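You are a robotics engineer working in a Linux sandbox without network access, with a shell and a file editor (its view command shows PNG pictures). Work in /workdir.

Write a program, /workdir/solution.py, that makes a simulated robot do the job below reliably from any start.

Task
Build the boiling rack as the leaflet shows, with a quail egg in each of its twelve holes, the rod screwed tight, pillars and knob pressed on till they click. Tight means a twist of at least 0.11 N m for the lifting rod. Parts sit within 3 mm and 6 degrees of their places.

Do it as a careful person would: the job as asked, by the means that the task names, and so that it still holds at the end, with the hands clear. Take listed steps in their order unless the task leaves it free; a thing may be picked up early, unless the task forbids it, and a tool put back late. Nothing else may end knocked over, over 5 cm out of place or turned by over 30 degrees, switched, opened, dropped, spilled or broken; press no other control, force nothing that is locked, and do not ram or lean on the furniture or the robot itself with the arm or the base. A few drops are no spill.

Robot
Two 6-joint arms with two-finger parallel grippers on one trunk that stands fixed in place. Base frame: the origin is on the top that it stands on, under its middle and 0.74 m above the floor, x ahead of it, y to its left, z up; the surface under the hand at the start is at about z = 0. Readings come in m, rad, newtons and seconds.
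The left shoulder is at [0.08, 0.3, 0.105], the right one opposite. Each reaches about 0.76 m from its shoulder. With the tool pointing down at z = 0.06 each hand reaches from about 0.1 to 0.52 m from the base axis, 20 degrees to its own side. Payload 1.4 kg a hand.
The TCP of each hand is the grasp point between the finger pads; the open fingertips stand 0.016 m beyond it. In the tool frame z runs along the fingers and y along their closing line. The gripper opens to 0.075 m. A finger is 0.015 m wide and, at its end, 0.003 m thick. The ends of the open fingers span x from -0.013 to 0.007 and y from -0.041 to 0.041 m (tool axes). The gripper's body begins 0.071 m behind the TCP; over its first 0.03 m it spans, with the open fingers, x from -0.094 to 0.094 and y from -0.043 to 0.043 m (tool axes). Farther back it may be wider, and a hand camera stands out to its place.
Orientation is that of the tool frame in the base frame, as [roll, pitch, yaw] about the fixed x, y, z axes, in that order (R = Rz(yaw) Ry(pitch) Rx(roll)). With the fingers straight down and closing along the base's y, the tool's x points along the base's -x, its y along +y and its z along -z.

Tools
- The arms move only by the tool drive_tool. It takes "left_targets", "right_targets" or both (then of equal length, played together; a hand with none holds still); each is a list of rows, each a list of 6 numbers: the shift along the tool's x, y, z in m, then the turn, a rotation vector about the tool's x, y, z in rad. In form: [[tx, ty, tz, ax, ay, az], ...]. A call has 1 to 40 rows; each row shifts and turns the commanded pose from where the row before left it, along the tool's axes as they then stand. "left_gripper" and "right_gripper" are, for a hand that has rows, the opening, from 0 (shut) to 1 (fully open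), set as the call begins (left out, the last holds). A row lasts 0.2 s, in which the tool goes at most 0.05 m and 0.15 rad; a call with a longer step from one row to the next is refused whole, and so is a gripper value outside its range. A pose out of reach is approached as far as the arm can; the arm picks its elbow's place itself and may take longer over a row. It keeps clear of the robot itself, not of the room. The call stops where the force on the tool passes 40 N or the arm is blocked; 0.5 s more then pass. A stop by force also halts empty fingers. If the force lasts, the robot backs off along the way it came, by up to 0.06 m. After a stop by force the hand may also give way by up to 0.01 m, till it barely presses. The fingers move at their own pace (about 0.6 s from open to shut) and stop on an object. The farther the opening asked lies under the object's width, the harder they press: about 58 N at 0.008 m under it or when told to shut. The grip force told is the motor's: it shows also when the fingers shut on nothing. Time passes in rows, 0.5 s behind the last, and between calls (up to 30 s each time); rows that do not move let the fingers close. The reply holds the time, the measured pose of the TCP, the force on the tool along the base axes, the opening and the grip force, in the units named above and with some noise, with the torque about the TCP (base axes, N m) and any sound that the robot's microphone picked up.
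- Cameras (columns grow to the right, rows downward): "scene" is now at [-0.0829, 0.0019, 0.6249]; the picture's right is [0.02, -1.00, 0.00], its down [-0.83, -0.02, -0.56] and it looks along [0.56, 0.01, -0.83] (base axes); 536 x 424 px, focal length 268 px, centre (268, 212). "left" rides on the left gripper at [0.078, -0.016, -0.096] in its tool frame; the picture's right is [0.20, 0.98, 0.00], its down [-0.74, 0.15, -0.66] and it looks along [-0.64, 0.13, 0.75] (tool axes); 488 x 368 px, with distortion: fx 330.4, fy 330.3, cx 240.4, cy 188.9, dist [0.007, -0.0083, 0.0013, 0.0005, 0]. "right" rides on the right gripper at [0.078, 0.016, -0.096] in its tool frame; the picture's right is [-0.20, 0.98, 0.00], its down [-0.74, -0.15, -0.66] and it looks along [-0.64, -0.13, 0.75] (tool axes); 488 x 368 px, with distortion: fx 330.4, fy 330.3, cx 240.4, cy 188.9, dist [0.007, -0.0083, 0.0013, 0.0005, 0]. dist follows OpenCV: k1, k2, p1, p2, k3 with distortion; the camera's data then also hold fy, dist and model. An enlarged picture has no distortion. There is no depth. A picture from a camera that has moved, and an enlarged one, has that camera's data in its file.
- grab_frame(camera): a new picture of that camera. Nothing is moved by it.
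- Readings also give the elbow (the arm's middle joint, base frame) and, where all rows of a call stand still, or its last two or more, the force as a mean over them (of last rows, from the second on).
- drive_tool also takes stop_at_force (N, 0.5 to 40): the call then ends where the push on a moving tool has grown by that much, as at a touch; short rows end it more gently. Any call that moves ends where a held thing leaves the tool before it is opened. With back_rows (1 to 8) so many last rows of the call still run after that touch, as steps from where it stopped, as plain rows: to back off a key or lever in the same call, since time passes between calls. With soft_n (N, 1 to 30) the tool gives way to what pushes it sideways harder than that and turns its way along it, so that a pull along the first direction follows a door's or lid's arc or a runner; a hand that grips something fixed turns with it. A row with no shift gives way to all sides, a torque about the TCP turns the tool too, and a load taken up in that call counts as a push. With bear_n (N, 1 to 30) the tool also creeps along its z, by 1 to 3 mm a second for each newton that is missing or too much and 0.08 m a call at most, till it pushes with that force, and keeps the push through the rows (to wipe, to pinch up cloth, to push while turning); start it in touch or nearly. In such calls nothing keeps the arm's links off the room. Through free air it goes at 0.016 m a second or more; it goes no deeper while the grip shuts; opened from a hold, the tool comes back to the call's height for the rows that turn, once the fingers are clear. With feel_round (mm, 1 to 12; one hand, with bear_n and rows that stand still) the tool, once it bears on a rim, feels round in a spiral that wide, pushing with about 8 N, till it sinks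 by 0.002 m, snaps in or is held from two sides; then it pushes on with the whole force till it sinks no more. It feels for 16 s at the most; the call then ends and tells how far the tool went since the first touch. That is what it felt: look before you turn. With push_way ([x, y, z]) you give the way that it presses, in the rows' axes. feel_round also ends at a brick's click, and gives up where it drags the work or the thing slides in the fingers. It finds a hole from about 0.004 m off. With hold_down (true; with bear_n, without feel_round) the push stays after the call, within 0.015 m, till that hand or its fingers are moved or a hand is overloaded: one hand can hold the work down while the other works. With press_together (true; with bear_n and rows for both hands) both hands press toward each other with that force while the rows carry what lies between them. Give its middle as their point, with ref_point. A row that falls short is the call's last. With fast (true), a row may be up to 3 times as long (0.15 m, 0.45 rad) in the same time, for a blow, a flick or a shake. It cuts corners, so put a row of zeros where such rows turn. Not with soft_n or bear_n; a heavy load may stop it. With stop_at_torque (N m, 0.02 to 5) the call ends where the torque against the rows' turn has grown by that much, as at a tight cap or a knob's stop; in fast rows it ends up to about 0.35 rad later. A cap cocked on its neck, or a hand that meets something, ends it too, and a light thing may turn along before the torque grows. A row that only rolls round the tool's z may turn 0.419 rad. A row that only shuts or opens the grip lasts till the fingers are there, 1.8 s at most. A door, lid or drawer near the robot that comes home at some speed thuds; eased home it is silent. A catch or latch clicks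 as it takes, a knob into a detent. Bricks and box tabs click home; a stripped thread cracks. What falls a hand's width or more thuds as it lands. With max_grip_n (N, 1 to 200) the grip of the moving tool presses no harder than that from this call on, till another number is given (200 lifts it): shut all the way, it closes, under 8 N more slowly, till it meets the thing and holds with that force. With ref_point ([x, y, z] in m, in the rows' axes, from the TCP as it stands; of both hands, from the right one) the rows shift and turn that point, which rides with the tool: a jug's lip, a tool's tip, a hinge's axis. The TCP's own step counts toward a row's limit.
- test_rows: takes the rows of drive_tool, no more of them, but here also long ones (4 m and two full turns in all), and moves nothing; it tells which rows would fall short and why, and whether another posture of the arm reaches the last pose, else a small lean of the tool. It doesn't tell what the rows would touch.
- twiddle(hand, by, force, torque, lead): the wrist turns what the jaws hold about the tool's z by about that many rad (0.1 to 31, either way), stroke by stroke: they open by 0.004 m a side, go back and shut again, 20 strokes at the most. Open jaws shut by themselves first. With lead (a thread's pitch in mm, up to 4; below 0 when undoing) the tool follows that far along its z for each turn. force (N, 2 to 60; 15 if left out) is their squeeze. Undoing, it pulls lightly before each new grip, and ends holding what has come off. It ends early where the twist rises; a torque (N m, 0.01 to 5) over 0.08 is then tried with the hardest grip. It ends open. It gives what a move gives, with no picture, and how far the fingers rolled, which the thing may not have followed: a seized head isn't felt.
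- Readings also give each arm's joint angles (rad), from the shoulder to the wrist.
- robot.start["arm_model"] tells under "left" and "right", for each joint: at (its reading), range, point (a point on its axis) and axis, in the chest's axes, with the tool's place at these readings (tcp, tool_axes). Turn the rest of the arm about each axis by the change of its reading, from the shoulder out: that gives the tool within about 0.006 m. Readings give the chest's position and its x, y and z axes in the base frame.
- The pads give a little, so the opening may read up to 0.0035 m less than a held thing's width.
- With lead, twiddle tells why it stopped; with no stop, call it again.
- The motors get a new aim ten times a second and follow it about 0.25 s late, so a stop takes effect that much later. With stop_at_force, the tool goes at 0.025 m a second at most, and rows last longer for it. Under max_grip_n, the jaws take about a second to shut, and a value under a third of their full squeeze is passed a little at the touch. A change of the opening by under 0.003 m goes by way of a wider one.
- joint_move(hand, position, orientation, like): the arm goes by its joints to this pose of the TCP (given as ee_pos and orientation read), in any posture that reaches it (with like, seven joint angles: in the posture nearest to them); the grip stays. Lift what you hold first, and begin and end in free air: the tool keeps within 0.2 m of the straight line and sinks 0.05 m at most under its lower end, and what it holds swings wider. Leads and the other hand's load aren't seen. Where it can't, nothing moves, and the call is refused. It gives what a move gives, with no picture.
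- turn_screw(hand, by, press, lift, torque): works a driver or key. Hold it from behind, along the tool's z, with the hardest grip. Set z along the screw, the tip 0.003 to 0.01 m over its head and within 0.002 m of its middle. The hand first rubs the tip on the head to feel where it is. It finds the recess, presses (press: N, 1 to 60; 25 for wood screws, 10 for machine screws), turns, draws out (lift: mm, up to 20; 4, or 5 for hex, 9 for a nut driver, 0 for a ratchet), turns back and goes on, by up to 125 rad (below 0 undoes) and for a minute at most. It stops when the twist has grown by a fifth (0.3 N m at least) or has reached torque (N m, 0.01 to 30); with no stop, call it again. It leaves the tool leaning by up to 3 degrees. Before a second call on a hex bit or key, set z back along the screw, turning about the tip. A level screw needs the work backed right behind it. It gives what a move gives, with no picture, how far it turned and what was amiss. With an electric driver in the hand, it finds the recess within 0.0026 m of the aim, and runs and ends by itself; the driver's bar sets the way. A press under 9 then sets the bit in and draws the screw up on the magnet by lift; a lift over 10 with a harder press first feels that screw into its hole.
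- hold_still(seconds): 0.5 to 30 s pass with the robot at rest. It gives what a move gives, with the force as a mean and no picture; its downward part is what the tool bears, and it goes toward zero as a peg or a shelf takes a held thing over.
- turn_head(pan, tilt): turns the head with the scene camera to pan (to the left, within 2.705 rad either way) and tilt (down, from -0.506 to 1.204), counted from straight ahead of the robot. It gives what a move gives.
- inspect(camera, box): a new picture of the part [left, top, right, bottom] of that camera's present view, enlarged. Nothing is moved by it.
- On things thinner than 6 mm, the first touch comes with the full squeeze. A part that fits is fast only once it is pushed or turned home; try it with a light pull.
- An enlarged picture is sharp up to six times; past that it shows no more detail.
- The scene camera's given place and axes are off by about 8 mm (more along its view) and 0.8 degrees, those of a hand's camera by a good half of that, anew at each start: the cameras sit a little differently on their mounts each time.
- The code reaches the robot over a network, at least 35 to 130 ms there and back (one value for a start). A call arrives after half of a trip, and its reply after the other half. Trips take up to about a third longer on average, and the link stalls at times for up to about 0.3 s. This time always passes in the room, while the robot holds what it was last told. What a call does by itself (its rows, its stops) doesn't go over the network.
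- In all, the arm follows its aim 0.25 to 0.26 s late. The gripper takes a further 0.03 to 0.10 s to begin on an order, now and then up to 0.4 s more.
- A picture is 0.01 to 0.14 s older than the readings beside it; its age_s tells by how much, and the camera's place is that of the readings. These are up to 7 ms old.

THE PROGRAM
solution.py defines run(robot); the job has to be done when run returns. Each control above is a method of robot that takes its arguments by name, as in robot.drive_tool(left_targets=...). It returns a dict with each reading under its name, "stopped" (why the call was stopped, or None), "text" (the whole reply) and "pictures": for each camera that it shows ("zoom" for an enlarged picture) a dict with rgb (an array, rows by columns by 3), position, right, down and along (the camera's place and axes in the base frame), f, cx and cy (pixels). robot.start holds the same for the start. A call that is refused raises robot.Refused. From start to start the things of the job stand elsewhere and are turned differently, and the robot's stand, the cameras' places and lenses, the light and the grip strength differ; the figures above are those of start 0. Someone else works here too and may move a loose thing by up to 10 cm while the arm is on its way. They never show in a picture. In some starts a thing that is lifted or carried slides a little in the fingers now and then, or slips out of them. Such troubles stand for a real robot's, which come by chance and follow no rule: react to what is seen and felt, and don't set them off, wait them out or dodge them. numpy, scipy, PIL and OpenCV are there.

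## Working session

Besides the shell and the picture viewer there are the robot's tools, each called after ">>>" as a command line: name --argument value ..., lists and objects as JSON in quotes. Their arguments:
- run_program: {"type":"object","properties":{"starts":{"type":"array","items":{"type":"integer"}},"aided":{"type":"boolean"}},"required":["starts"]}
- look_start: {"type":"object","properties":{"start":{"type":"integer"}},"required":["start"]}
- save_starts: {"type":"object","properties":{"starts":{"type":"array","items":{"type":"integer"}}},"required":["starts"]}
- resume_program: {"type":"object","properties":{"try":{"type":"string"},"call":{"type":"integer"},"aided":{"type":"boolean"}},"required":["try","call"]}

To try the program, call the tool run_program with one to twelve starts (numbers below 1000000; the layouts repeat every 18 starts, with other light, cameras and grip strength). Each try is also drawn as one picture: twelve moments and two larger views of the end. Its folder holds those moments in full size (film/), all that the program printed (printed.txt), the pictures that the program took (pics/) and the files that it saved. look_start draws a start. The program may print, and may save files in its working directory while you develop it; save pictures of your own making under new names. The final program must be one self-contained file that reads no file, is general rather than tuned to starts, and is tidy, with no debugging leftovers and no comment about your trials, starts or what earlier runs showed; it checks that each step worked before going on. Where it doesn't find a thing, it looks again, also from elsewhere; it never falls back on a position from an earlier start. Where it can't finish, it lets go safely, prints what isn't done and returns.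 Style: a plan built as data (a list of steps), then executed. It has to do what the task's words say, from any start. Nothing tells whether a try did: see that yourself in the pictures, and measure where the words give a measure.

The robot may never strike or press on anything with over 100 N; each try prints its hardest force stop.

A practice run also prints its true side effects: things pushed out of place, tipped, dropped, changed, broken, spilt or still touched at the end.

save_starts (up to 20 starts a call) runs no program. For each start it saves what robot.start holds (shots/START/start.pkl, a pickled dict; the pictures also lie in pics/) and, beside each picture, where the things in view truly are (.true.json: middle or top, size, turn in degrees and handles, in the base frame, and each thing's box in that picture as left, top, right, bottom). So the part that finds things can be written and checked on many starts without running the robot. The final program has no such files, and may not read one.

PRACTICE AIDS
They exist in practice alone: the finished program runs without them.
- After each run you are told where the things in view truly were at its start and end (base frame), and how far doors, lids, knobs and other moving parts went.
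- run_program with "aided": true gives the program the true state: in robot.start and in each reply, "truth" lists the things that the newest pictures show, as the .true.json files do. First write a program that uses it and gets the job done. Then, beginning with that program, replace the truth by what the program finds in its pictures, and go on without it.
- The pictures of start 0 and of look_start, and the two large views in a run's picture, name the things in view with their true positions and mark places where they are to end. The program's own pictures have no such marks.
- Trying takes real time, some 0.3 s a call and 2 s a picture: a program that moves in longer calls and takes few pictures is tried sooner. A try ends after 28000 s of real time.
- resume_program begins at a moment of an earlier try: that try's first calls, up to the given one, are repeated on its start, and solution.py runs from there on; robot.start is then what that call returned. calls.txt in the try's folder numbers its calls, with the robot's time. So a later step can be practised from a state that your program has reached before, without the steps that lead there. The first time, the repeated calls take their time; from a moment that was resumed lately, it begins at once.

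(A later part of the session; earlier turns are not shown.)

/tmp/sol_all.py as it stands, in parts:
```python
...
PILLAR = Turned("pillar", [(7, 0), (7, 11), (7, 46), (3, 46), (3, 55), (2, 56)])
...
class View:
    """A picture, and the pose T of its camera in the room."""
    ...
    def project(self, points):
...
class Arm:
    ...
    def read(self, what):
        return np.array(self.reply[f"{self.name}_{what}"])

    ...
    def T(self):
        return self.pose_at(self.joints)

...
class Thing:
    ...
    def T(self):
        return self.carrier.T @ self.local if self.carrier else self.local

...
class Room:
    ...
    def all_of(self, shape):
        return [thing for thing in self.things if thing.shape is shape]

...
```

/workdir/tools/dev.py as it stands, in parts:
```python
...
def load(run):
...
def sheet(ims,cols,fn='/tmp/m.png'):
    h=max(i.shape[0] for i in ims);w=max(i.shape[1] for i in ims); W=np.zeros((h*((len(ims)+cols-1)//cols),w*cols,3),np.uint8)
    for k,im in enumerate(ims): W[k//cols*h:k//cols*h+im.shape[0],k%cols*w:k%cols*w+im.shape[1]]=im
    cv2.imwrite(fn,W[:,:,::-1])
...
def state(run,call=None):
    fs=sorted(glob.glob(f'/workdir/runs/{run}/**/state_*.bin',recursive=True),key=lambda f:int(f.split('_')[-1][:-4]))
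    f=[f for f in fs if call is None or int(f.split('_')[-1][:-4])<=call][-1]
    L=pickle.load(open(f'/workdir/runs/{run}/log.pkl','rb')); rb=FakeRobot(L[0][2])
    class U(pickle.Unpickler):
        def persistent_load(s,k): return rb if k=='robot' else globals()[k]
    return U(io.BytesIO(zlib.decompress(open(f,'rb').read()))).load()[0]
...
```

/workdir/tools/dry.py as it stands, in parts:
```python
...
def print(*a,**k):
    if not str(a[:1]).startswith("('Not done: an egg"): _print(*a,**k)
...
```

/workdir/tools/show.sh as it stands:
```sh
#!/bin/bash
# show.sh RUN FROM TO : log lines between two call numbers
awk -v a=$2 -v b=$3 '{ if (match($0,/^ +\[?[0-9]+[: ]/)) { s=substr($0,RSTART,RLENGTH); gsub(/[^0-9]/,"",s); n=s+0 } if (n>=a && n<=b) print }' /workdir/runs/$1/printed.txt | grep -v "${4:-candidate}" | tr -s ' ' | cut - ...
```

```bash
cd /workdir && cat src/80*.py src/40*.py
```

```text
# ---------------------------------------------------------------- the plan

def prepare(room):
    """Clears the head camera's view, surveys the table and calibrates the arms."""
    for posture in (PARKED, LOOKOUTS[0]):
        for arm in room.arms:
            arm.drive([arm.aim + [0, -0.15, -0.05, 0, 0, 0], posture])
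        if room.level():
            break
    else:
        raise Trouble("the rack's two plates aren't both in sight")
    room.survey()
    look_elsewhere(room)
    for arm in room.arms:
        if not arm.calibrated:
            calibrate(room, arm)


def choose(room, shape, seat):
    """The next carry toward a seat.

    An arm's parts are kept for the seats on its side. A fallen part is taken as soon as there is room to.
    """
    things, goal = room.loose(shape), room.base.T @ seat
    later = [apply(room.base.T, place) for place in EGG_PLACES if room.vacant(pose(place))] if shape is EGG else []
    places = [goal[:3, 3]] + [place for place in later if norm(place - goal[:3, 3]) > 0.01]
    if not things:
        raise Trouble(f"no {shape.name} is in sight")
    stretch = np.array([[min(arm.reach(thing.middle) ** 6 + (arm.reach(place) + place[2]) ** 6 for arm in room.arms)
                         for thing in things] for place in places])
    stretch[linear_sum_assignment(stretch)] = 0
    best = Carry(np.inf)
    for index in np.argsort(stretch[0] - [thing.fallen for thing in things]):
        best = min(best, plan_route(room, things[index], goal), key=lambda option: option.cost)
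        if best.cost < (8 if things[index].fallen else 3.5):
            break
    if best.cost > 25:
        raise Trouble(f"no hand can take the {shape.name} to its place")
    return best


def fetch(room, shape, seat):
    """Takes a part of this shape in hand, so that it can be set in this seat. Returns the arm."""
    for _ in range(5):
        way = choose(room, shape, seat)
        pick(room, way.arm, way.thing, way.yaw, way.lean)
        if norm(way.goal - room.base.T @ seat) < 1e-6:
            return way.arm
        set_down(room, way.arm, way.goal)
    raise Trouble(f"no grip suits the {shape.name}")


def mount(room, shape, holder, places, fit):
    """Fits a part of this shape at each of the holder's places that is still vacant, the farthest first."""
    while True:
        frame = inv(room.base.T) @ room.all_of(holder)[0].T
        seats = [frame @ pose(place) for place in places if room.vacant(frame @ pose(place))]
        if not seats:
            return
        seat = max(seats, key=lambda seat: min(arm.reach(apply(room.base.T, seat[:3, 3])) for arm in room.arms))
        arm = next((arm for arm in room.arms if arm.load), None) or fetch(room, shape, seat)
        carry(room, arm, room.base.T @ seat, GRIPS[shape].rise)
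        fit(room, arm, seat)
        dbg("MOUNTED", shape.name, dbg_save(room))


def stand_clear(room):
    """Takes the hands out of the way. A hand keeps a part that it still holds."""
    for arm in room.arms:
        arm.rest()
        arm.aim = arm.joints if arm.lag < 0 else arm.aim
        if arm.load and not holds(arm):
            release(arm)
        if abs(arm.aim - PARKED).max() > 0.05:
            draw_back(arm, 0.035)
            park(room, arm)


def put_back(room):
    """Sets whatever a hand still holds back where it was taken from."""
    for arm in filter(holds, room.arms):
        set_down(room, arm, arm.load.taken_from)


def take_stock(room, afresh):
    """After a trouble: finds the rack and all loose parts anew. To start afresh, a held part is put back."""
    stand_clear(room)
    if afresh:
        put_back(room)
        stand_clear(room)
    room.refresh()
    look_elsewhere(room)


PLAN = [
    ("look the table over", prepare, ()),
    ("press the three pillars onto the base", mount, (PILLAR, BASE, PEG_PLACES, press_on)),
    ("stand six eggs in the base", mount, (EGG, BASE, EGG_SEATS, lay_egg)),
    ("lay the upper tier on the pillars", mount, (TIER, BASE, [TIER_SEAT], lay_tier)),
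    ("set the rod through the hub", mount, (ROD, BASE, [np.zeros(3)], set_rod)),
    ("screw the rod tight", screw_tight, ()),
    ("stand six eggs in the upper tier", mount, (EGG, TIER, EGG_SEATS, lay_egg)),
    ("press the knob onto the rod", mount, (KNOB, ROD, [KNOB_SEAT], press_on)),
]


def carry_out(room, words, action, arguments):
    """Does one step of the plan, and tries again as long as there is hope. Tells whether it got done."""
    troubles = []
    while troubles.count(len(room.mounted())) < 6:
        try:
            if troubles and action is not prepare:
                take_stock(room, afresh=troubles.count(len(room.mounted())) in (2, 4))
            action(room, *arguments)
            return True
        except (Trouble, room.robot.Refused) as trouble:
            print(f"Trouble in the step '{words}': {trouble}")
            troubles.append(len(room.mounted()))
    return False


def run(robot):
    room, todo = Room(robot), list(PLAN)
    while todo and carry_out(room, *todo[0]):
        print(f"Done: {todo.pop(0)[0]}")
        dbg("saved", dbg_save(room))
    try:
        put_back(room)
        stand_clear(room)
    except (Trouble, robot.Refused) as trouble:
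        print(f"The hands aren't clear: {trouble}")
    for words, _, _ in todo:
        print(f"Not done: {words}")
# ---------------------------------------------------------------- the arms

JOINTS = [0, 1, 3, 4, 5, 6]
PARKED = np.array([-0.2, -0.45, 1.6, 1.4, 1.57, 0.0])
LOOKOUTS = [PARKED + [swing, 0, 0, -0.5, 0, 0] for swing in (0.6, 1.2)]
FRICTION = np.array([3, 8, 7, 4, 6, 4]) * 1e-3  # how far each joint stays short of its aim
SHIVER = np.array([ring(r, 2.1 * k, 1.2 * r * (-1) ** k) for k, r in enumerate(np.linspace(3 * MM, 0.6 * MM, 7))])
FULL_OPENING = 75 * MM
WRIST = np.array([-44, 0, -165]) * MM
HAND_CORNERS = np.array([[x, side * y, z] for side in (-1, 1) for x, y, z in [
    (6, 25, 16), (-38, 35, -20), (-97, 45, -55), (-90, 45, -95), (8, 45, -65), (-80, 25, -170), (45, 25, -105),
    (100, 35, -92), (110, 30, -115)]]) * MM
FINGERTIP = np.array([6.0, 0.0, 15.5]) * MM  # the corner that the hand's camera sees


def tool_pose(point, yaw, lean, pinch=(0, 0, 0)):
    """The tool with its camera facing along yaw, its fingers leaning that way, and pinch (tool frame) at point."""
    return pose(point, UP * yaw) @ pose(turn=[0, np.pi - lean, 0]) @ pose(-np.asarray(pinch, float))


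class Arm:
    """One arm: its kinematics with the errors found by calibration, its camera and its moves."""

    def __init__(self, robot, name):
        self.robot, self.name, self.side = robot, name, 1 if name == "left" else -1
        model, chest = robot.start["arm_model"][name], np.array(robot.start["chest position"])
        self.home, self.limits = np.array(model["at"])[JOINTS], np.array(model["range"])[JOINTS]
        self.points, self.axes = np.array(model["point"])[JOINTS] + chest, unit(np.array(model["axis"])[JOINTS])
        self.home_tool = pose(model["tcp"] + chest, rotvec(np.transpose(model["tool_axes"])))
        self.offsets, self.sag, self.shift, self.tip = np.zeros(6), np.zeros(6), np.zeros(3), np.zeros(3)
        self.reply, self.aim, self.opening = robot.start, self.home.copy(), FULL_OPENING
        self.mount = inv(self.told_pose()) @ self.lens().told
        self.load, self.clicked, self.darts, self.calibrated = None, False, 0, False

    def read(self, what):
        return np.array(self.reply[f"{self.name}_{what}"])

    @property
    def joints(self):
        return self.read("joint angles")[JOINTS]

    @property
    def width(self):
        return float(self.read("width"))

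    def told_pose(self):
        return pose(self.read("ee_pos"), Rotation.from_euler("xyz", self.read("orientation")).as_rotvec())

    def chain(self, q):
        """The tool's pose and the Jacobian of an arm without errors."""
        R, t, axes, points = np.eye(3), np.zeros(3), np.empty((6, 3)), np.empty((6, 3))
        for i, (axis, point) in enumerate(zip(self.axes, self.points)):
            axes[i], points[i] = R @ axis, R @ point + t
            R = R @ rot(axis * (q[i] - self.home[i]))
            t = points[i] - R @ point
        T = np.eye(4)
        T[:3, :3], T[:3, 3] = R, t
        T = T @ self.home_tool
        return T, np.vstack([np.cross(axes, T[:3, 3] - points).T, axes.T])

    def bend(self, q):
        """How far the hand's weight bends each joint."""
        T, J = self.chain(q)
        return -self.sag * (J[2] + np.cross(J[3:].T, T[:3, :3] @ [-0.04, 0, -0.11])[:, 2])

    def pose_at(self, q):
        q = q + self.offsets
        T = self.chain(q + self.bend(q))[0]
        return moved(T, self.shift + T[:3, :3] @ self.tip)

    @property
    def T(self):
        return self.pose_at(self.joints)

    def jacobian(self, point):
        """How the joints shift and turn this point of the tool frame."""
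        T, J = self.chain(self.joints + self.offsets)
        J[:3] += np.cross(J[3:].T, T[:3, :3] @ point).T
        return J

    def bearings(self, T):
        """Roughly how far the arm has to swing, and the hand to roll, for the tool pose T."""
        swing = heading(apply(T, WRIST) - self.points[0])
        return swing, wrapped(heading(T[:, 1]) - np.pi / 2 - swing)

    def solve(self, goal, margin=0.05):
        """The joint readings that put the tool at goal, or None if it is out of reach."""
        goal = moved(goal, -self.shift - goal[:3, :3] @ self.tip)
        swing, roll = self.bearings(goal)
        q = np.array([swing * self.axes[0, 2], 0.4, 1.5, 1.0, np.pi / 2, roll * np.sign(self.axes[5, 2])])
        for _ in range(16):
            T, J = self.chain(q)
            error = between(T, goal)
            if norm(error) < 2e-5:
                q = q - self.offsets - self.bend(q)
                return q if self.leeway(q) > margin else None
            step = J.T @ np.linalg.solve(J @ J.T + 1e-6 * np.eye(6), error)
            q = q + step * min(1, 0.6 / abs(step).max())
        return None

    def leeway(self, q):
        """The angle left before a joint meets its end."""
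        both = np.array([q, q + self.offsets])
        return min((both - self.limits[:, 0]).min(), (self.limits[:, 1] - both).min())

    def leaning(self, T, angle):
        """T with the fingers leaning farther outward by this angle."""
        return moved(T, turn=unit(np.cross(T[:3, 3] - self.points[0], UP)) * angle)

    def solve_leaning(self, goal):
        """Like solve, but the tool may lean outward as far as it takes."""
        options = (self.solve(self.leaning(goal, lean * DEG), 0.02) for lean in range(0, 50, 4))
        return next((q for q in options if q is not None), None)

    def reach(self, point):
        return norm((point - self.points[0])[:2])

    def cloud(self):
        """Points on the hand and the arm."""
        bones = np.linspace([apply(self.T, WRIST), self.points[1]], self.read("elbow"), 6).reshape(-1, 3)
        return np.vstack([apply(self.T, HAND_CORNERS)] + [bones + 0.045 * way for way in [*np.eye(3), *-np.eye(3)]])

    def cover(self):
        """A test for points that lie in the hand."""
        into_tool, width = inv(self.T), self.width

        def inside(points):
            local = apply(into_tool, points)
            near = (norm(local, axis=-1) < 0.25) & (local[..., 0] < 0.01) & (local[..., 2] < 0.02)
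            near[near] = hand_distance(local[near], width, self.side) < 1 * MM
            return near
        return inside

    def drive(self, path, stride=0.045, opening=None, **options):
        """Moves through these joint aims, with at least one row for each. Tells whether it got through."""
        rows, aim = [], self.aim
        for q in path:
            count = 1
            while True:
                poses = [self.chain(step)[0] for step in np.linspace(aim, q, count + 1)]
                steps = np.array([between(np.eye(4), inv(a) @ b) for a, b in zip(poses, poses[1:])])
                excess = max(norm(steps[:, :3], axis=1).max() / stride, norm(steps[:, 3:], axis=1).max() / 0.145)
                if excess <= 1:
                    break
                count = max(count + 1, int(count * excess))
            rows, aim = rows + steps.tolist(), np.array(q, float)
        if opening is not None:
            self.opening = float(np.clip(opening, 0, FULL_OPENING))
            options[f"{self.name}_gripper"] = self.opening / FULL_OPENING
        for first in range(0, len(rows), 40):
            self.reply = self.robot.drive_tool(**{f"{self.name}_targets": rows[first:first + 40]}, **options)
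            self.clicked |= any(sound in str(self.reply.get("heard")) for sound in ("snap", "click"))
            if self.reply["stopped"] or "out of reach" in self.reply["text"]:
                self.aim = self.joints
                return False
        self.aim = aim
        return True

    def relax(self):
        """Ends all pushing."""
        self.drive([self.joints])

    def rest(self, rows=1, **options):
        self.drive([self.aim] * rows, **options)

    def line(self, goal, start=None):
        """Joint aims along the straight line to goal."""
        start = self.pose_at(self.aim) if start is None else start
        change = between(start, goal)
        count = int(max(norm(change[:3]) / 0.015, norm(change[3:]) / 0.14)) + 1
        path = [self.solve(moved(start, *np.split(change * part, 2)), 0.005) for part in np.arange(1, count + 1) / count]
        if any(q is None for q in path):
            raise Trouble(f"the {self.name} hand can't reach along its way")
        return path

    @property
    def slop(self):
        """How far the aim must lie under the tool before it sinks."""
        return abs(self.chain(self.joints)[1][2]) @ FRICTION

    @property
    def lag(self):
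        """How far the aim lies under the tool."""
        return (self.T - self.pose_at(self.aim))[2, 3]

    def glide(self, goal, stride=0.012, **options):
        """Goes straight to goal, aiming as much beyond it as the joints will trail. What is left over is learnt."""
        path = self.line(goal, self.T)
        if self.drive(path + FRICTION * np.tanh((path[-1] - self.joints) / (2 * FRICTION)), stride, **options):
            self.aim += 0.6 * np.clip(self.joints - path[-1], -1.5 * FRICTION, 1.5 * FRICTION)

    def step(self, shift, detours=(), **options):
        """Shifts the aim, by way of these offsets from its new place."""
        goal = moved(self.pose_at(self.aim), shift)
        return self.drive([self.line(moved(goal, d), goal)[-1] for d in [*detours, np.zeros(3)]], 0.012, **options)

    def nudge(self, shift):
        """A fine shift. To break the joints' friction, the aim darts past its place or circles in on it."""
        self.darts = 0 if norm(shift[:2]) > 1.6 * MM or self.darts > 2 else self.darts + 1
        if self.darts:
            self.step(0.7 * shift, [2 * MM * unit(shift)])
        else:
            goal = moved(self.T, shift)
            self.drive([self.line(moved(goal, d), goal)[-1] for d in [*SHIVER, np.zeros(3)]])
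            self.aim += 0.6 * (self.joints - self.aim)  # the robot's own aim drifts; here it shows

    def lens(self, T=None):
        """A view that tells how the hand's camera projects from the pose T."""
        return View(self.name, self.robot.start["pictures"][self.name], T)

    def look(self, point=None, radius=0.0):
        """A picture from the hand's camera; with a point, an enlarged one of its surroundings."""
        if point is None:
            return grab(self.robot, self.name, self.T @ self.mount)
        return enlarge(self.robot, self.lens(self.T @ self.mount), point, radius)

    def calibrate(self, sightings, pictures):
        """Fits the arm's errors to (joint readings, true camera pose) pairs. Returns the misfit of each."""
        self.mount = moved(self.mount, FINGERTIP - [0, 0.75 * MM * self.side, 0] - self.fingertips(pictures))
        mount = self.mount
        spread = np.r_[[0.05] * 6, [1e-4, 0.03, 0.05, 0.08, 0.08, 1e-4], [0.015] * 3, [0.01] * 3, [0.002] * 3]
        usual = np.r_[np.zeros(9), 0.1, 0.1, np.zeros(10)]
        play = np.array([2.2, 0.9, 0.9, 1.0, 1.6, 1.3]) * 1e-3
        whiten = []
        for q, _ in sightings:
            J = self.chain(q)[1] * play
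            whiten.append(inv(np.linalg.cholesky(J @ J.T + np.diag(np.repeat([0.4 * MM, 0.08 * DEG], 3) ** 2))))

        def misfit(scaled):
            self.offsets, self.sag, self.shift, turn, self.tip = np.split(usual + scaled * spread, [6, 12, 15, 18])
            self.mount = pose(FINGERTIP, turn) @ pose(-FINGERTIP) @ mount
            return np.array([W @ between(self.pose_at(q), camera @ inv(self.mount))
                             for W, (q, camera) in zip(whiten, sightings)])

        best = least_squares(lambda x: np.r_[misfit(x).ravel(), x], np.zeros(21), loss="soft_l1", f_scale=2.5).x
        return norm(misfit(best), axis=1)

    def fingertips(self, views):
        """Where the open fingers' tips show in the tool frame. The median of the views blurs all else away."""
        view = self.lens(self.mount)
        image = np.percentile([v.smooth[..., 0] for v in views], 60, axis=0).astype(np.float32)
        spread = np.outer([-1, 1], [0, FULL_OPENING / 2 + 1 * MM, 0])
        tips = []
        for expected in view.project(FINGERTIP + spread):
            pixels = expected + grid(55, 0.25, (1, 0), (0, 1))
            patch = sample(image, pixels)
            dark = patch < (np.percentile(patch, 1) + np.percentile(patch, 55)) / 2
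            _, labels = cv2.connectedComponents(dark.astype(np.uint8))
            finger = pixels[labels == np.bincount(labels[-1][dark[-1]]).argmax()]
            outward = unit(np.diff(view.project(FINGERTIP + spread), axis=0)[0])[::-1] * [1, -1]
            extent = finger @ outward
            end = finger[extent > extent.max() - 2.5].mean(0)
            tips.append(end + outward * (extent.max() - end @ outward))
        return least_squares(lambda tip: (view.project(tip + spread) - tips).ravel(), FINGERTIP).x
```

```bash
cd /workdir && ls runs | tail -14 && ls runs/022_start57 runs/022_start57/film && tools/show.sh 022_start57 236 262 "" 220 | head -40; cat tools/calls.py | head -30; python3 tools/calls.py 022_start57 236 256
```

```text
021_start53
021_start55
022_start57
022_start58
022_start60
022_start62
022_start63
022_start66
022_start67
022_start68
022_start70
022_start73
022_start80
022_start86
runs/022_start57:
calls.txt
film
film.png
log.pkl
pics
printed.txt
solution.py
state_190.bin
state_214.bin
state_240.bin

runs/022_start57/film:
00_0s.png
01_18s.png
02_47s.png
03_66s.png
04_96s.png
05_124s.png
06_152s.png
07_198s.png
08_249s.png
09_302s.png
10_361s.png
11_431s.png
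 236: press [-0.1 -1.1 1.4] 3.075
 [237 drive_tool] heard: snap
 237: press [ 0.1 -0.4 4. ] 6.202
 238: PRESSED True
 240: MOUNTED pillar None
 240: plan pillar [ 0.64 -0.31 0.03] 4.066 right [345. 36.] [ 0.16 -0.08 0.01]
 243: wider 0.008 0.037 [-4.07 2.26 3.31 0. 0. -0. ]
 243: see pillar share 0.034 11 agree -0.026 off [ 1.03 -0.82 -0.66 -0. -0. 0. ] pinch [16.68 0.94 47.03]
Trouble in the step 'press the three pillars onto the base': the pillar isn't where it should be
 251: REFOUND base [ 0.12 -3.14 0. 0. 0. 0.41]
 255: REFOUND upper tier [ 0.16 0.04 0. 0. 0. -0. ]
# calls.py RUN_startS FROM TO : readings of the moving hand
import sys,pickle,numpy as np
np.set_printoptions(suppress=True,precision=3,linewidth=200)
L=pickle.load(open(f'/workdir/runs/{sys.argv[1]}/log.pkl','rb'))
for i in range(int(sys.argv[2]),min(int(sys.argv[3])+1,len(L))):
    n,k,r=L[i]
    if n!='drive_tool': continue
    h='left' if 'left_targets' in k else 'right'
    print(i,h[0],'rows',len(k[h+'_targets']),'t',r['t'],np.array(r[h+'_ee_pos']),'rpy',np.round(r[h+'_orientation'],2),'w',r[h+'_width'],'g',r[h+'_finger_force'],'F',r[h+'_ft_force'],r.get('heard') or '',(r['stopped'] or '')[:40])
236 r rows 5 t 257.2 [0.194 0.013 0.058] rpy [-3.08  0.48 -1.89] w 0.0125 g 56.9 F [-0.1, -1.1, 1.4]  
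237 r rows 5 t 258.7 [0.193 0.013 0.056] rpy [-3.08  0.48 -1.89] w 0.0125 g 57.2 F [0.1, -0.4, 4.0] snap 
238 r rows 1 t 259.5 [0.193 0.013 0.056] rpy [-3.08  0.48 -1.89] w 0.0125 g 56.9 F [-0.6, -0.4, -1.5]  
239 r rows 3 t 260.9 [0.193 0.013 0.056] rpy [-3.08  0.48 -1.89] w 0.0297 g 0.0 F [-0.7, -1.8, 0.9]  
240 r rows 3 t 262.0 [0.194 0.013 0.086] rpy [-3.08  0.47 -1.89] w 0.0297 g 0.1 F [-0.3, -0.2, -2.9]  
241 r rows 20 t 268.6 [ 0.633 -0.318  0.08 ] rpy [-3.04  0.53  3.  ] w 0.0445 g 0.1 F [-1.4, 0.0, -0.4]  
244 l rows 1 t 271.2 [0.259 0.342 0.275] rpy [-3.14  0.59 -2.94] w 0.075 g 0.1 F [-0.5, -1.3, -0.2]  
245 r rows 1 t 272.0 [ 0.636 -0.318  0.082] rpy [-3.05  0.55  3.  ] w 0.0445 g 0.0 F [3.8, -0.3, -1.0]  
246 r rows 3 t 273.2 [ 0.637 -0.318  0.135] rpy [-3.07  0.66  2.98] w 0.0445 g 0.0 F [-6.9, -0.6, -2.2]  
247 r rows 11 t 276.0 [ 0.255 -0.341  0.275] rpy [3.14 0.61 2.93] w 0.0445 g 0.0 F [1.9, 1.6, 0.0]  
```

```bash
cd /workdir && cat tools/pic.py; ls runs/022_start57/pics | sed -n 1,400p | grep -E "^(24[0-9])" ; grep -n "calibrated" runs/022_start57/printed.txt | cut -c1-400; cat tools/dev.py
```

```text
# pic.py COLS SCALE RUN START:CALL ... : the pictures taken at these calls
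import sys,glob,pickle,os,cv2,numpy as np
cols,scale,run=int(sys.argv[1]),float(sys.argv[2]),sys.argv[3]; cache={}; ims=[]
def files(s):
    if s not in cache:
        d=f'/workdir/runs/{run}_start{s}'; L=pickle.load(open(d+'/log.pkl','rb'))
        fs=[f for f in sorted(glob.glob(d+'/pics/*.png'),key=lambda f:int(os.path.basename(f).split('_')[0])) if not os.path.basename(f).startswith('000')]
        calls=[i for i,l in enumerate(L) if i and l[2]['pictures']]; cache[s]=dict(zip(calls,fs[len(fs)-len(calls):])),L
    return cache[s]
for a in sys.argv[4:]:
    s,c=a.rstrip('r').split(':'); F,L=files(s); c=max(k for k in F if k<=int(c)); im=cv2.resize(cv2.imread(F[c]),None,fx=scale,fy=scale,interpolation=cv2.INTER_AREA if scale<1 else cv2.INTER_CUBIC)
    if 'fit' in L[c][2] and not a.endswith('r'):
        for p,ok in zip(*L[c][2]['fit']): cv2.circle(im,tuple(np.round(((p+.5)*scale-.5)*8).astype(int)),6,(0,255,0) if ok else (255,0,255),-1,cv2.LINE_AA,3)
    cv2.putText(im,f'{s}:{c}',(4,14),0,0.5,(0,255,255),1); ims.append(im)
h=max(i.shape[0] for i in ims);w=max(i.shape[1] for i in ims); W=np.zeros((h*((len(ims)+cols-1)//cols),w*cols,3),np.uint8)
for k,im in enumerate(ims): W[k//cols*h:k//cols*h+im.shape[0],k%cols*w:k%cols*w+im.shape[1]]=im
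cv2.imwrite('/tmp/m.png',W)
241_zoom.json
241_zoom.png
242_zoom.json
242_zoom.png
245_zoom.json
245_zoom.png
246_zoom.json
246_zoom.png
248_zoom.json
248_zoom.png
249_zoom.json
249_zoom.png
41:  79: calibrated left misfit [3.15 3.9  3.47 2.56 5.31 2.84 1.9  2.37 2.8  3.01] off [-0.04 -0.53 -2.28  0.64  0.26  1.59] sag [-0.    0.04  0.09  0.04  0.06 -0.  ] shift [ 3.59 13.44 -2.81] mount [ 77.02 -16.22 -93.  ]
95:  190: calibrated right misfit [ 4.43  4.32  2.46  6.87  6.07  6.08  3.15 56.59  4.18] off [-0.6   0.9  -1.4  -3.69 -1.23  4.65] sag [ 0.   -0.01  0.04  0.12  0.01  0.  ] shift [-16.92   5.36  -1.17] mount [  86.51   16.68 -100.19]
96:  190: calibrated right misfit [4.38 2.87 2.06 7.31 6.73 4.65 1.88 2.77] off [-0.53  0.75 -0.78 -3.56 -1.23  4.63] sag [ 0.   -0.   -0.02  0.07  0.04 -0.  ] shift [-16.66   5.18  -1.93] mount [  86.36   16.75 -100.41]
import sys,glob,pickle,os
import numpy as np, cv2
_src=''.join(open(f).read() for f in sorted(glob.glob('/workdir/src/[0-9]*.py')))
open('/tmp/sol_all.py','w').write(_src)
exec(compile(_src,'/tmp/sol_all.py','exec'))
np.set_printoptions(suppress=True,precision=3,linewidth=200)
def load(run):
    L=pickle.load(open(f'/workdir/runs/{run}/log.pkl','rb'))
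    fs=[f for f in sorted(glob.glob(f'/workdir/runs/{run}/pics/*.png'),key=lambda f:int(os.path.basename(f).split('_')[0])) if not os.path.basename(f).startswith('000')]
    out=[];last=L[0][2]
    n=sum(len(l[2]['pictures']) for l in L[1:]); fs=fs[len(fs)-n:]
    for call,(name,k,r,*_) in enumerate(L[1:],1):
        if 'left_ee_pos' in r: last=r
        for c,p in r['pictures'].items():
            p=dict(p); p['file']=fs[len(out)]; p['rgb']=cv2.imread(p['file'])[:,:,::-1].copy(); p['cam']=k['camera']; p['call']=call; p['zoom']=c=='zoom'; p['read']=last; p['truth']=r.get('truth'); p['name']=os.path.basename(p['file'])[:-4]
            out.append(p)
    return L,out
def draw(fit,size=420,pad=14):
    ims=[];i=0
    for o in fit.outlines:
        u=o.pixels(fit.T); m=fit.matched[i:i+len(u)]; i+=len(u)
        c=(u.min(0)+u.max(0))/2; h=(u.max(0)-u.min(0)).max()/2+pad; s=size/2/h
        im=cv2.warpAffine(o.view.rgb,np.array([[s,0,size/2-s*c[0]],[0,s,size/2-s*c[1]]]),(size,size),flags=cv2.INTER_CUBIC)
        for p,ok in zip((u-c)*s+size/2,m): cv2.circle(im,tuple(np.round(p*8).astype(int)),6,(0,255,0) if ok else (255,0,255),-1,cv2.LINE_AA,3)
        ims.append(im)
    return ims
def sheet(ims,cols,fn='/tmp/m.png'):
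    h=max(i.shape[0] for i in ims);w=max(i.shape[1] for i in ims); W=np.zeros((h*((len(ims)+cols-1)//cols),w*cols,3),np.uint8)
    for k,im in enumerate(ims): W[k//cols*h:k//cols*h+im.shape[0],k%cols*w:k%cols*w+im.shape[1]]=im
    cv2.imwrite(fn,W[:,:,::-1])
def dbg(*a): print("  ",*[round(float(x),3) if isinstance(x,(float,np.floating)) else x for x in a])
import zlib,io
class FakeRobot:
    def __init__(s,start): s.start=start
def state(run,call=None):
    fs=sorted(glob.glob(f'/workdir/runs/{run}/**/state_*.bin',recursive=True),key=lambda f:int(f.split('_')[-1][:-4]))
    f=[f for f in fs if call is None or int(f.split('_')[-1][:-4])<=call][-1]
    L=pickle.load(open(f'/workdir/runs/{run}/log.pkl','rb')); rb=FakeRobot(L[0][2])
    class U(pickle.Unpickler):
        def persistent_load(s,k): return rb if k=='robot' else globals()[k]
    return U(io.BytesIO(zlib.decompress(open(f,'rb').read()))).load()[0]
class Replay:
    """plays the logged replies back in order, so that the program can be rerun offline"""
    class Refused(Exception): pass
    def __init__(s,run,first=0):
        s.L,P=load(run); s.start=s.L[0][2]; s.i=first; it=iter(P)
        for name,k,r,*_ in s.L[1:]:
            for c in r['pictures']: r['pictures'][c]=next(it)
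    def __getattr__(s,name):
        def call(**k):
            s.i+=1
            if s.i>=len(s.L) or s.L[s.i][0]!=name: raise SystemExit(f'replay ends at {s.i}: {name}')
            return s.L[s.i][2]
        return call
def dbg_save(*a): pass
if os.path.exists('/tmp/m.png'): os.remove('/tmp/m.png')
```

View /workdir/runs/022_start57/film/09_302s.png

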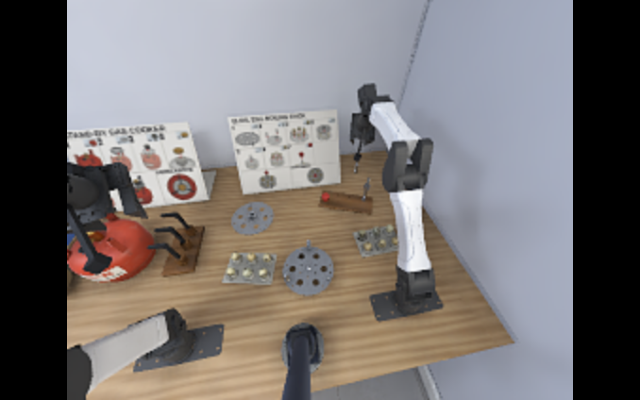

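```bash
cd /workdir && python3 tools/pic.py 4 0.6 022 57:242 57:243 57:218 57:193; cat runs/022_start57/pics/241_zoom.json | tr -d '\n ' | cut -c1-600; echo; grep -n "def zoom" -A22 src/30*.py; grep -n "def enlarge" -A14 src/30*.py; grep -n "class View" -A62 src/30*.py
```

```text
{"position":[0.476,-0.3486,0.1479],"right":[-0.146,0.9877,0.0555],"down":[0.3794,0.0041,0.9252],"along":[0.9137,0.1561,-0.3754],"f":726.1,"cx":264.8,"cy":417.0,"age_s":0.039}

92:def zoom(robot, view, corner, size):
93-    """A new, enlarged picture of a part of the view."""
94-    box = np.round(np.r_[corner, corner + size]).astype(int).tolist()
95-    return View(view.camera, robot.inspect(camera=view.camera, box=box)["pictures"]["zoom"], view.T)
96-
97-
98-def enlarge(robot, view, point, radius):
99-    """A new, enlarged picture of what lies within radius of point."""
100-    size = view.size * np.clip(2 * radius * view.scale(point) / view.size[1], 1 / 6, 0.95)
101-    return zoom(robot, view, np.clip(view.project(point) - size / 2, 0, view.size - size), size)
102-
103-
104-def sample(image, pixels):
105-    pixels = np.asarray(pixels, np.float32)
106-    grid = pixels.reshape(-1, pixels.shape[-2], 2)
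107-    found = cv2.remap(image, grid[..., 0], grid[..., 1], cv2.INTER_CUBIC, borderMode=cv2.BORDER_REPLICATE)
108-    return found.reshape(pixels.shape[:-1] + image.shape[2:])
109-
110-
111-class Outline:
112-    """The edges of a shape that a view shows, given things that may hide them."""
113-
114-    def __init__(self, view, shape, T, covers=(), spacing=3):
98:def enlarge(robot, view, point, radius):
99-    """A new, enlarged picture of what lies within radius of point."""
100-    size = view.size * np.clip(2 * radius * view.scale(point) / view.size[1], 1 / 6, 0.95)
101-    return zoom(robot, view, np.clip(view.project(point) - size / 2, 0, view.size - size), size)
102-
103-
104-def sample(image, pixels):
105-    pixels = np.asarray(pixels, np.float32)
106-    grid = pixels.reshape(-1, pixels.shape[-2], 2)
107-    found = cv2.remap(image, grid[..., 0], grid[..., 1], cv2.INTER_CUBIC, borderMode=cv2.BORDER_REPLICATE)
108-    return found.reshape(pixels.shape[:-1] + image.shape[2:])
109-
110-
111-class Outline:
112-    """The edges of a shape that a view shows, given things that may hide them."""
3:class View:
4-    """A picture, and the pose T of its camera in the room."""
5-
6-    def __init__(self, camera, picture, T=None):
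7-        self.camera, self.picture, self.rgb = camera, picture, picture["rgb"]
8-        self.size = np.array(self.rgb.shape[1::-1])
9-        self.focal = np.array([picture["f"], picture.get("fy", picture["f"])])
10-        self.centre = np.array([picture["cx"], picture["cy"]]) - 0.5
11-        self.distortion = picture.get("dist", [0] * 5)
12-        self.told = pose(picture["position"], rotvec(np.c_[picture["right"], picture["down"], picture["along"]]))
13-        self.T = self.told if T is None else T
14-
15-    @property
16-    def eye(self):
17-        return self.T[:3, 3]
18-
19-    def project(self, points):
20-        local = (np.asarray(points) - self.eye) @ self.T[:3, :3]
21-        x, y = np.moveaxis(np.clip(local[..., :2] / np.maximum(local[..., 2:], 1e-3), -1.5, 1.5), -1, 0)
22-        k1, k2, p1, p2, k3 = self.distortion
23-        r2 = x * x + y * y
24-        gain = 1 + r2 * (k1 + r2 * (k2 + r2 * k3))
25-        bent = [x * gain + 2 * p1 * x * y + p2 * (r2 + 2 * x * x), y * gain + p1 * (r2 + 2 * y * y) + 2 * p2 * x * y]
26-        return np.stack(bent, -1) * self.focal + self.centre
27-
28-    def on_level(self, pixels, z):
29-        """Where the rays of these pixels meet the level plane at height z."""
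30-        flat = (np.asarray(pixels) - self.centre) / self.focal
31-        rays = np.concatenate([flat, np.ones_like(flat[..., :1])], -1) @ self.T[:3, :3].T
32-        return self.eye + rays * (z - self.eye[2]) / np.minimum(rays[..., 2:], -1e-3)
33-
34-    def ground(self):
35-        """For each pixel, its place on the table."""
36-        return self.on_level(np.moveaxis(np.indices(self.size[::-1])[::-1], 0, -1), 0.0)
37-
38-    def shows(self, pixels, border=3):
39-        return np.all((pixels > border) & (pixels < self.size - 1 - border), -1)
40-
41-    def scale(self, point):
42-        """Pixels a metre at this point."""
43-        return self.focal[0] / max((point - self.eye) @ self.T[:3, 2], 1e-3)
44-
45-    def reduced(self, factor):
46-        """This view with fewer pixels."""
47-        factor = min(factor, 1)
48-        scaled = {key: self.picture[key] * factor for key in ("f", "fy", "cx", "cy") if key in self.picture}
49-        rgb = cv2.resize(self.rgb, None, fx=factor, fy=factor, interpolation=cv2.INTER_AREA)
50-        return View(self.camera, {**self.picture, **scaled, "rgb": rgb}, self.T)
51-
52-    @cached_property
53-    def smooth(self):
54-        return cv2.GaussianBlur(self.rgb.astype(np.float32), (0, 0), 0.7)
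55-
56-    @cached_property
57-    def blueness(self):
58-        return (self.smooth[..., 2] + 2) / (self.smooth[..., 0] + 4)
59-
60-    @cached_property
61-    def wood_blueness(self):
62-        wood = (self.blueness < 0.72) & (self.smooth[..., 0] > 50) & (self.smooth[..., 0] < 245)
63-        return float(np.median(self.blueness[wood])) if wood.sum() > 500 else 0.48
64-
65-    @cached_property
```

View /tmp/m.png

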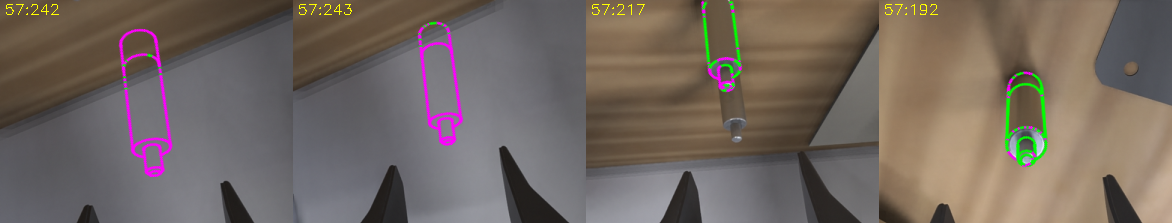

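```bash
cd /workdir && export OMP_NUM_THREADS=1 && cat > /tmp/a.py <<'E'
exec(open('/workdir/tools/dev.py').read())
L,P=load('022_start57'); room=state('022_start57',240); arm=room.arms[1]
print([ (t.shape.name,t.T[:3,3]) for t in room.all_of(PILLAR)])
for p in P:
    if p['cam']=='right' and (p['call'] in (216,217,219,242,243) or 243<p['call']<420):
        arm.reply=p['read']; v=View('right',p); T=arm.T@arm.mount
        print(p['call'],p['name'],'t',p['read']['t'],'q',arm.joints,'told',v.told[:3,3],v.told[:3,2],'mine',T[:3,3],T[:3,2],L[p['call']][1].get('box'), p['f'],p['cx'],p['cy'])
        if p['call'] in (217,242): print('   ',[(t['name'][:14],t.get('middle') or t.get('top'),t.get('box')) for t in (p['truth'] or [])] if isinstance(p['truth'],list) else str(p['truth'])[:700])
E
python3 /tmp/a.py
```

```text
[('pillar', array([ 0.641, -0.313, -0.   ])), ('pillar', array([0.181, 0.039, 0.015])), ('pillar', array([ 0.271, -0.037,  0.015]))]
216 241_zoom t 231.3 q [-0.07   0.817  0.801  1.073  1.426 -0.374] told [ 0.476 -0.349  0.148] [ 0.914  0.156 -0.375] mine [ 0.459 -0.339  0.145] [ 0.946  0.11  -0.306] [120, 0, 342, 168] 726.1 264.8 417.0
217 242_zoom t 231.3 q [-0.07   0.817  0.801  1.073  1.426 -0.374] told [ 0.476 -0.348  0.147] [ 0.913  0.157 -0.376] mine [ 0.459 -0.339  0.145] [ 0.946  0.11  -0.306] [93, 0, 369, 208] 584.0 260.8 336.1
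    [('egg rack base', None, None), ('upper egg tier', None, None), ('fresh quail eg', None, None), ('fresh quail eg', None, None), ('fresh quail eg', None, None), ('fresh quail eg', None, None), ('fresh quail eg', None, None), ('fresh quail eg', None, None), ('fresh quail eg', None, None), ('fresh quail eg', None, None), ('fresh quail eg', None, None), ('fresh quail eg', None, None), ('fresh quail eg', None, None), ('fresh quail eg', None, None), ('rack pillar', None, None), ('rack pillar', None, None)]
219 245_zoom t 236.1 q [-0.073  0.798  1.072  0.833  1.422 -0.387] told [ 0.475 -0.351  0.089] [ 0.909  0.164 -0.384] mine [ 0.458 -0.342  0.085] [ 0.942  0.119 -0.315] [142, 74, 329, 215] 862.4 256.7 302.3
242 270_zoom t 268.6 q [0.009 1.112 0.344 1.173 1.744 0.133] told [ 0.524 -0.278  0.119] [ 0.888 -0.335 -0.316] mine [ 0.511 -0.261  0.118] [ 0.891 -0.377 -0.253] [119, 0, 349, 174] 701.0 257.7 402.7
    [('egg rack base', None, None), ('upper egg tier', None, None), ('fresh quail eg', None, None), ('fresh quail eg', None, None), ('fresh quail eg', None, None), ('fresh quail eg', None, None), ('fresh quail eg', None, None), ('fresh quail eg', None, None), ('fresh quail eg', None, None), ('fresh quail eg', None, None), ('fresh quail eg', None, None), ('fresh quail eg', None, None), ('fresh quail eg', None, None), ('fresh quail eg', None, None), ('rack pillar', None, None), ('rack pillar', None, None)]
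243 271_zoom t 268.6 q [0.009 1.112 0.344 1.173 1.744 0.133] told [ 0.524 -0.278  0.116] [ 0.886 -0.335 -0.321] mine [ 0.511 -0.261  0.118] [ 0.891 -0.377 -0.253] [91, 0, 377, 216] 563.8 255.1 324.5
288 317_zoom t 301.8 q [0.005 1.026 0.459 1.126 1.738 0.131] told [ 0.52  -0.279  0.133] [ 0.895 -0.333 -0.296] mine [ 0.506 -0.263  0.13 ] [ 0.896 -0.376 -0.239] [125, 0, 347, 167] 726.1 253.8 418.0
289 318_zoom t 301.8 q [0.005 1.026 0.459 1.126 1.738 0.131] told [ 0.522 -0.279  0.123] [ 0.891 -0.333 -0.308] mine [ 0.506 -0.263  0.13 ] [ 0.896 -0.376 -0.239] [98, 0, 373, 208] 586.5 252.9 337.1
336 366_zoom t 340.3 q [0.023 1.061 0.367 1.166 1.735 0.138] told [ 0.522 -0.27   0.136] [ 0.903 -0.319 -0.287] mine [ 0.509 -0.254  0.136] [ 0.905 -0.361 -0.225] [98, 0, 318, 166] 732.6 315.9 421.3
337 367_zoom t 340.3 q [0.023 1.061 0.367 1.166 1.735 0.138] told [ 0.52  -0.27   0.119] [ 0.887 -0.319 -0.335] mine [ 0.509 -0.254  0.136] [ 0.905 -0.361 -0.225] [72, 0, 344, 205] 592.7 302.3 341.1
386 418_zoom t 384.3 q [0.005 1.107 0.29  1.22  1.731 0.126] told [ 0.52  -0.279  0.135] [ 0.896 -0.325 -0.303] mine [ 0.507 -0.263  0.132] [ 0.897 -0.368 -0.246] [122, 0, 343, 167] 729.7 261.6 419.2
387 419_zoom t 384.3 q [0.005 1.107 0.29  1.22  1.731 0.126] told [ 0.525 -0.279  0.131] [ 0.899 -0.329 -0.289] mine [ 0.507 -0.263  0.132] [ 0.897 -0.368 -0.246] [96, 0, 370, 207] 588.4 257.3 338.5
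```

```bash
cd /workdir && export OMP_NUM_THREADS=1 && cat > /tmp/a.py <<'E'
exec(open('/workdir/tools/dev.py').read())
L,P=load('022_start57'); room=state('022_start57',240); arm=room.arms[1]
ims=[]
for p in P:
    if p['cam']=='right' and (p['call'] in (217,243,289,337,387)):
        arm.reply=p['read']; v=View('right',p,arm.T@arm.mount)
        im=v.rgb.copy()
        tr=[t for t in p['truth'] if 'pillar' in t['name']]
        if p['call'] in (217,243): print(tr)
        for x in (0.6,0.65,0.7,0.75):
            u=v.project(np.array([[x,y,0] for y in np.arange(-0.45,-0.2,0.005)]))
            for k in u: cv2.circle(im,tuple(k.round().astype(int)),1,(255,255,0),-1)
        for t in tr:
            c=np.array(t.get('pos') or t.get('position') or t.get('centre') or [v for k,v in t.items() if isinstance(v,list) and len(v)==3][0]); cv2.circle(im,tuple(v.project(c).round().astype(int)),4,(255,0,0),-1)
        ims.append(cv2.resize(im,None,fx=0.7,fy=0.7))
sheet(ims,3)
E
python3 /tmp/a.py; grep -n "pillar" runs/022_start57/printed.txt | grep -E "plan|cand" | cut -c1-170 | sed -n 1,40p
```

```text
[{'name': 'rack pillar', 'centre': [0.265, -0.051, 0.043], 'size': [0.014, 0.014, 0.056], 'yaw': 116.0, 'tilt': 0, 'foot_top_z': [0.015, 0.071]}, {'name': 'rack pillar', 'centre': [0.634, -0.324, 0.028], 'size': [0.014, 0.014, 0.056], 'yaw': -79.0, 'tilt': 0, 'foot_top_z': [0.0, 0.056]}]
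[{'name': 'rack pillar', 'centre': [0.265, -0.051, 0.043], 'size': [0.014, 0.014, 0.056], 'yaw': 116.0, 'tilt': 0, 'foot_top_z': [0.015, 0.071]}, {'name': 'rack pillar', 'centre': [0.634, -0.324, 0.028], 'size': [0.014, 0.014, 0.056], 'yaw': -79.0, 'tilt': 0, 'foot_top_z': [0.0, 0.056]}]
17:  36: candidate pillar 0.0 123.044 [ 591.87 -320.05   -0.  ] score 0.369 share 0.855 94 agree 0.407
18:  37: candidate pillar 0.0 171.223 [ 641.33 -312.59   -0.  ] score 0.347 share 0.845 87 agree 0.399
19:  38: candidate pillar 0.0 138.648 [323.94 386.49  -0.  ] score 0.343 share 0.545 84 agree 0.325
20:  39: candidate pillar 0.0 168.445 [ 125.06 -177.77   -0.  ] score 0.335 share 0.746 129 agree 0.379
21:  40: candidate pillar 0.0 134.485 [331.65 394.62  -0.  ] score 0.306 share 0.584 87 agree 0.309
22:  41: candidate pillar 0.0 -118.709 [ 534.2  -329.59   -0.  ] score 0.281 share 0.567 17 agree 0.272
23:  42: candidate pillar 0.0 61.705 [ 478.61 -301.55   -0.  ] score 0.263 share 1.0 20 agree 0.497
24:  43: candidate pillar 0.0 130.459 [408.08 389.36  -0.  ] score 0.257 share 0.511 72 agree 0.202
25:  44: candidate pillar 0.0 156.995 [282.46 628.88  -0.  ] score 0.257 share 0.384 63 agree 0.144
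26:  45: candidate pillar 0.0 112.856 [394.67 377.41   0.  ] score 0.253 share 0.532 75 agree 0.243
27:  46: candidate pillar 0.0 104.58 [525.97 550.8    0.  ] score 0.238 share 0.466 61 agree 0.185
71:  147: candidate pillar 0.0 119.672 [ 591.89 -320.06   -0.  ] score 0.375 share 0.855 94 agree 0.415
72:  148: candidate pillar 0.0 139.678 [ 641.31 -312.63   -0.  ] score 0.35 share 0.854 88 agree 0.42
73:  149: candidate pillar 0.0 170.561 [ 125.06 -177.78   -0.  ] score 0.333 share 0.734 127 agree 0.38
74:  150: candidate pillar 0.0 126.337 [340.43 403.74   0.  ] score 0.305 share 0.463 69 agree 0.349
75:  151: candidate pillar 0.0 128.664 [322.72 385.22  -0.  ] score 0.304 share 0.5 77 agree 0.271
76:  152: candidate pillar 0.0 74.246 [282.19 593.91   0.  ] score 0.293 share 0.323 53 agree 0.24
77:  153: candidate pillar 0.0 -117.773 [ 534.63 -331.1    -0.  ] score 0.284 share 0.417 10 agree 0.228
78:  154: candidate pillar 0.0 61.706 [ 478.61 -301.54   -0.  ] score 0.261 share 1.0 20 agree 0.479
79:  155: candidate pillar 0.0 150.496 [284.14 631.87  -0.  ] score 0.259 share 0.421 69 agree 0.124
80:  156: candidate pillar 0.0 116.121 [394.76 377.49   0.  ] score 0.255 share 0.482 68 agree 0.238
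81:  157: candidate pillar 0.0 -7.093 [411.02 388.87  -0.  ] score 0.247 share 0.376 53 agree 0.137
99:  190: plan pillar [ 0.13 -0.18  0.03] 1.087 right [120.   0.] [ 0.27 -0.04  0.01]
118:  214: plan pillar [ 0.59 -0.32  0.03] 3.372 right [15. 30.] [0.18 0.04 0.01]
139:  240: plan pillar [ 0.64 -0.31  0.03] 4.066 right [345.  36.] [ 0.16 -0.08  0.01]
159:  286: candidate pillar 0.0 -168.191 [ 641.35 -312.57   -0.  ] score 0.375 share 0.854 88 agree 0.395
160:  286: plan pillar [ 0.64 -0.31  0.03] 4.066 right [345.  36.] [ 0.16 -0.08  0.01]
180:  334: candidate pillar 0.0 -168.018 [ 641.36 -312.58   -0.  ] score 0.381 share 0.854 88 agree 0.4
181:  334: plan pillar [ 0.64 -0.31  0.03] 4.067 right [345.  36.] [ 0.16 -0.08  0.01]
207:  384: candidate pillar 0.0 -175.971 [ 641.36 -312.57   -0.  ] score 0.373 share 0.854 88 agree 0.394
208:  384: plan pillar [ 0.64 -0.31  0.03] 4.067 right [345.  36.] [ 0.16 -0.08  0.01]
233:  430: candidate pillar 0.0 -173.46 [ 641.35 -312.57   -0.  ] score 0.382 share 0.854 88 agree 0.391
234:  430: plan pillar [ 0.64 -0.31  0.03] 4.067 right [345.  36.] [ 0.16 -0.08  0.01]
```

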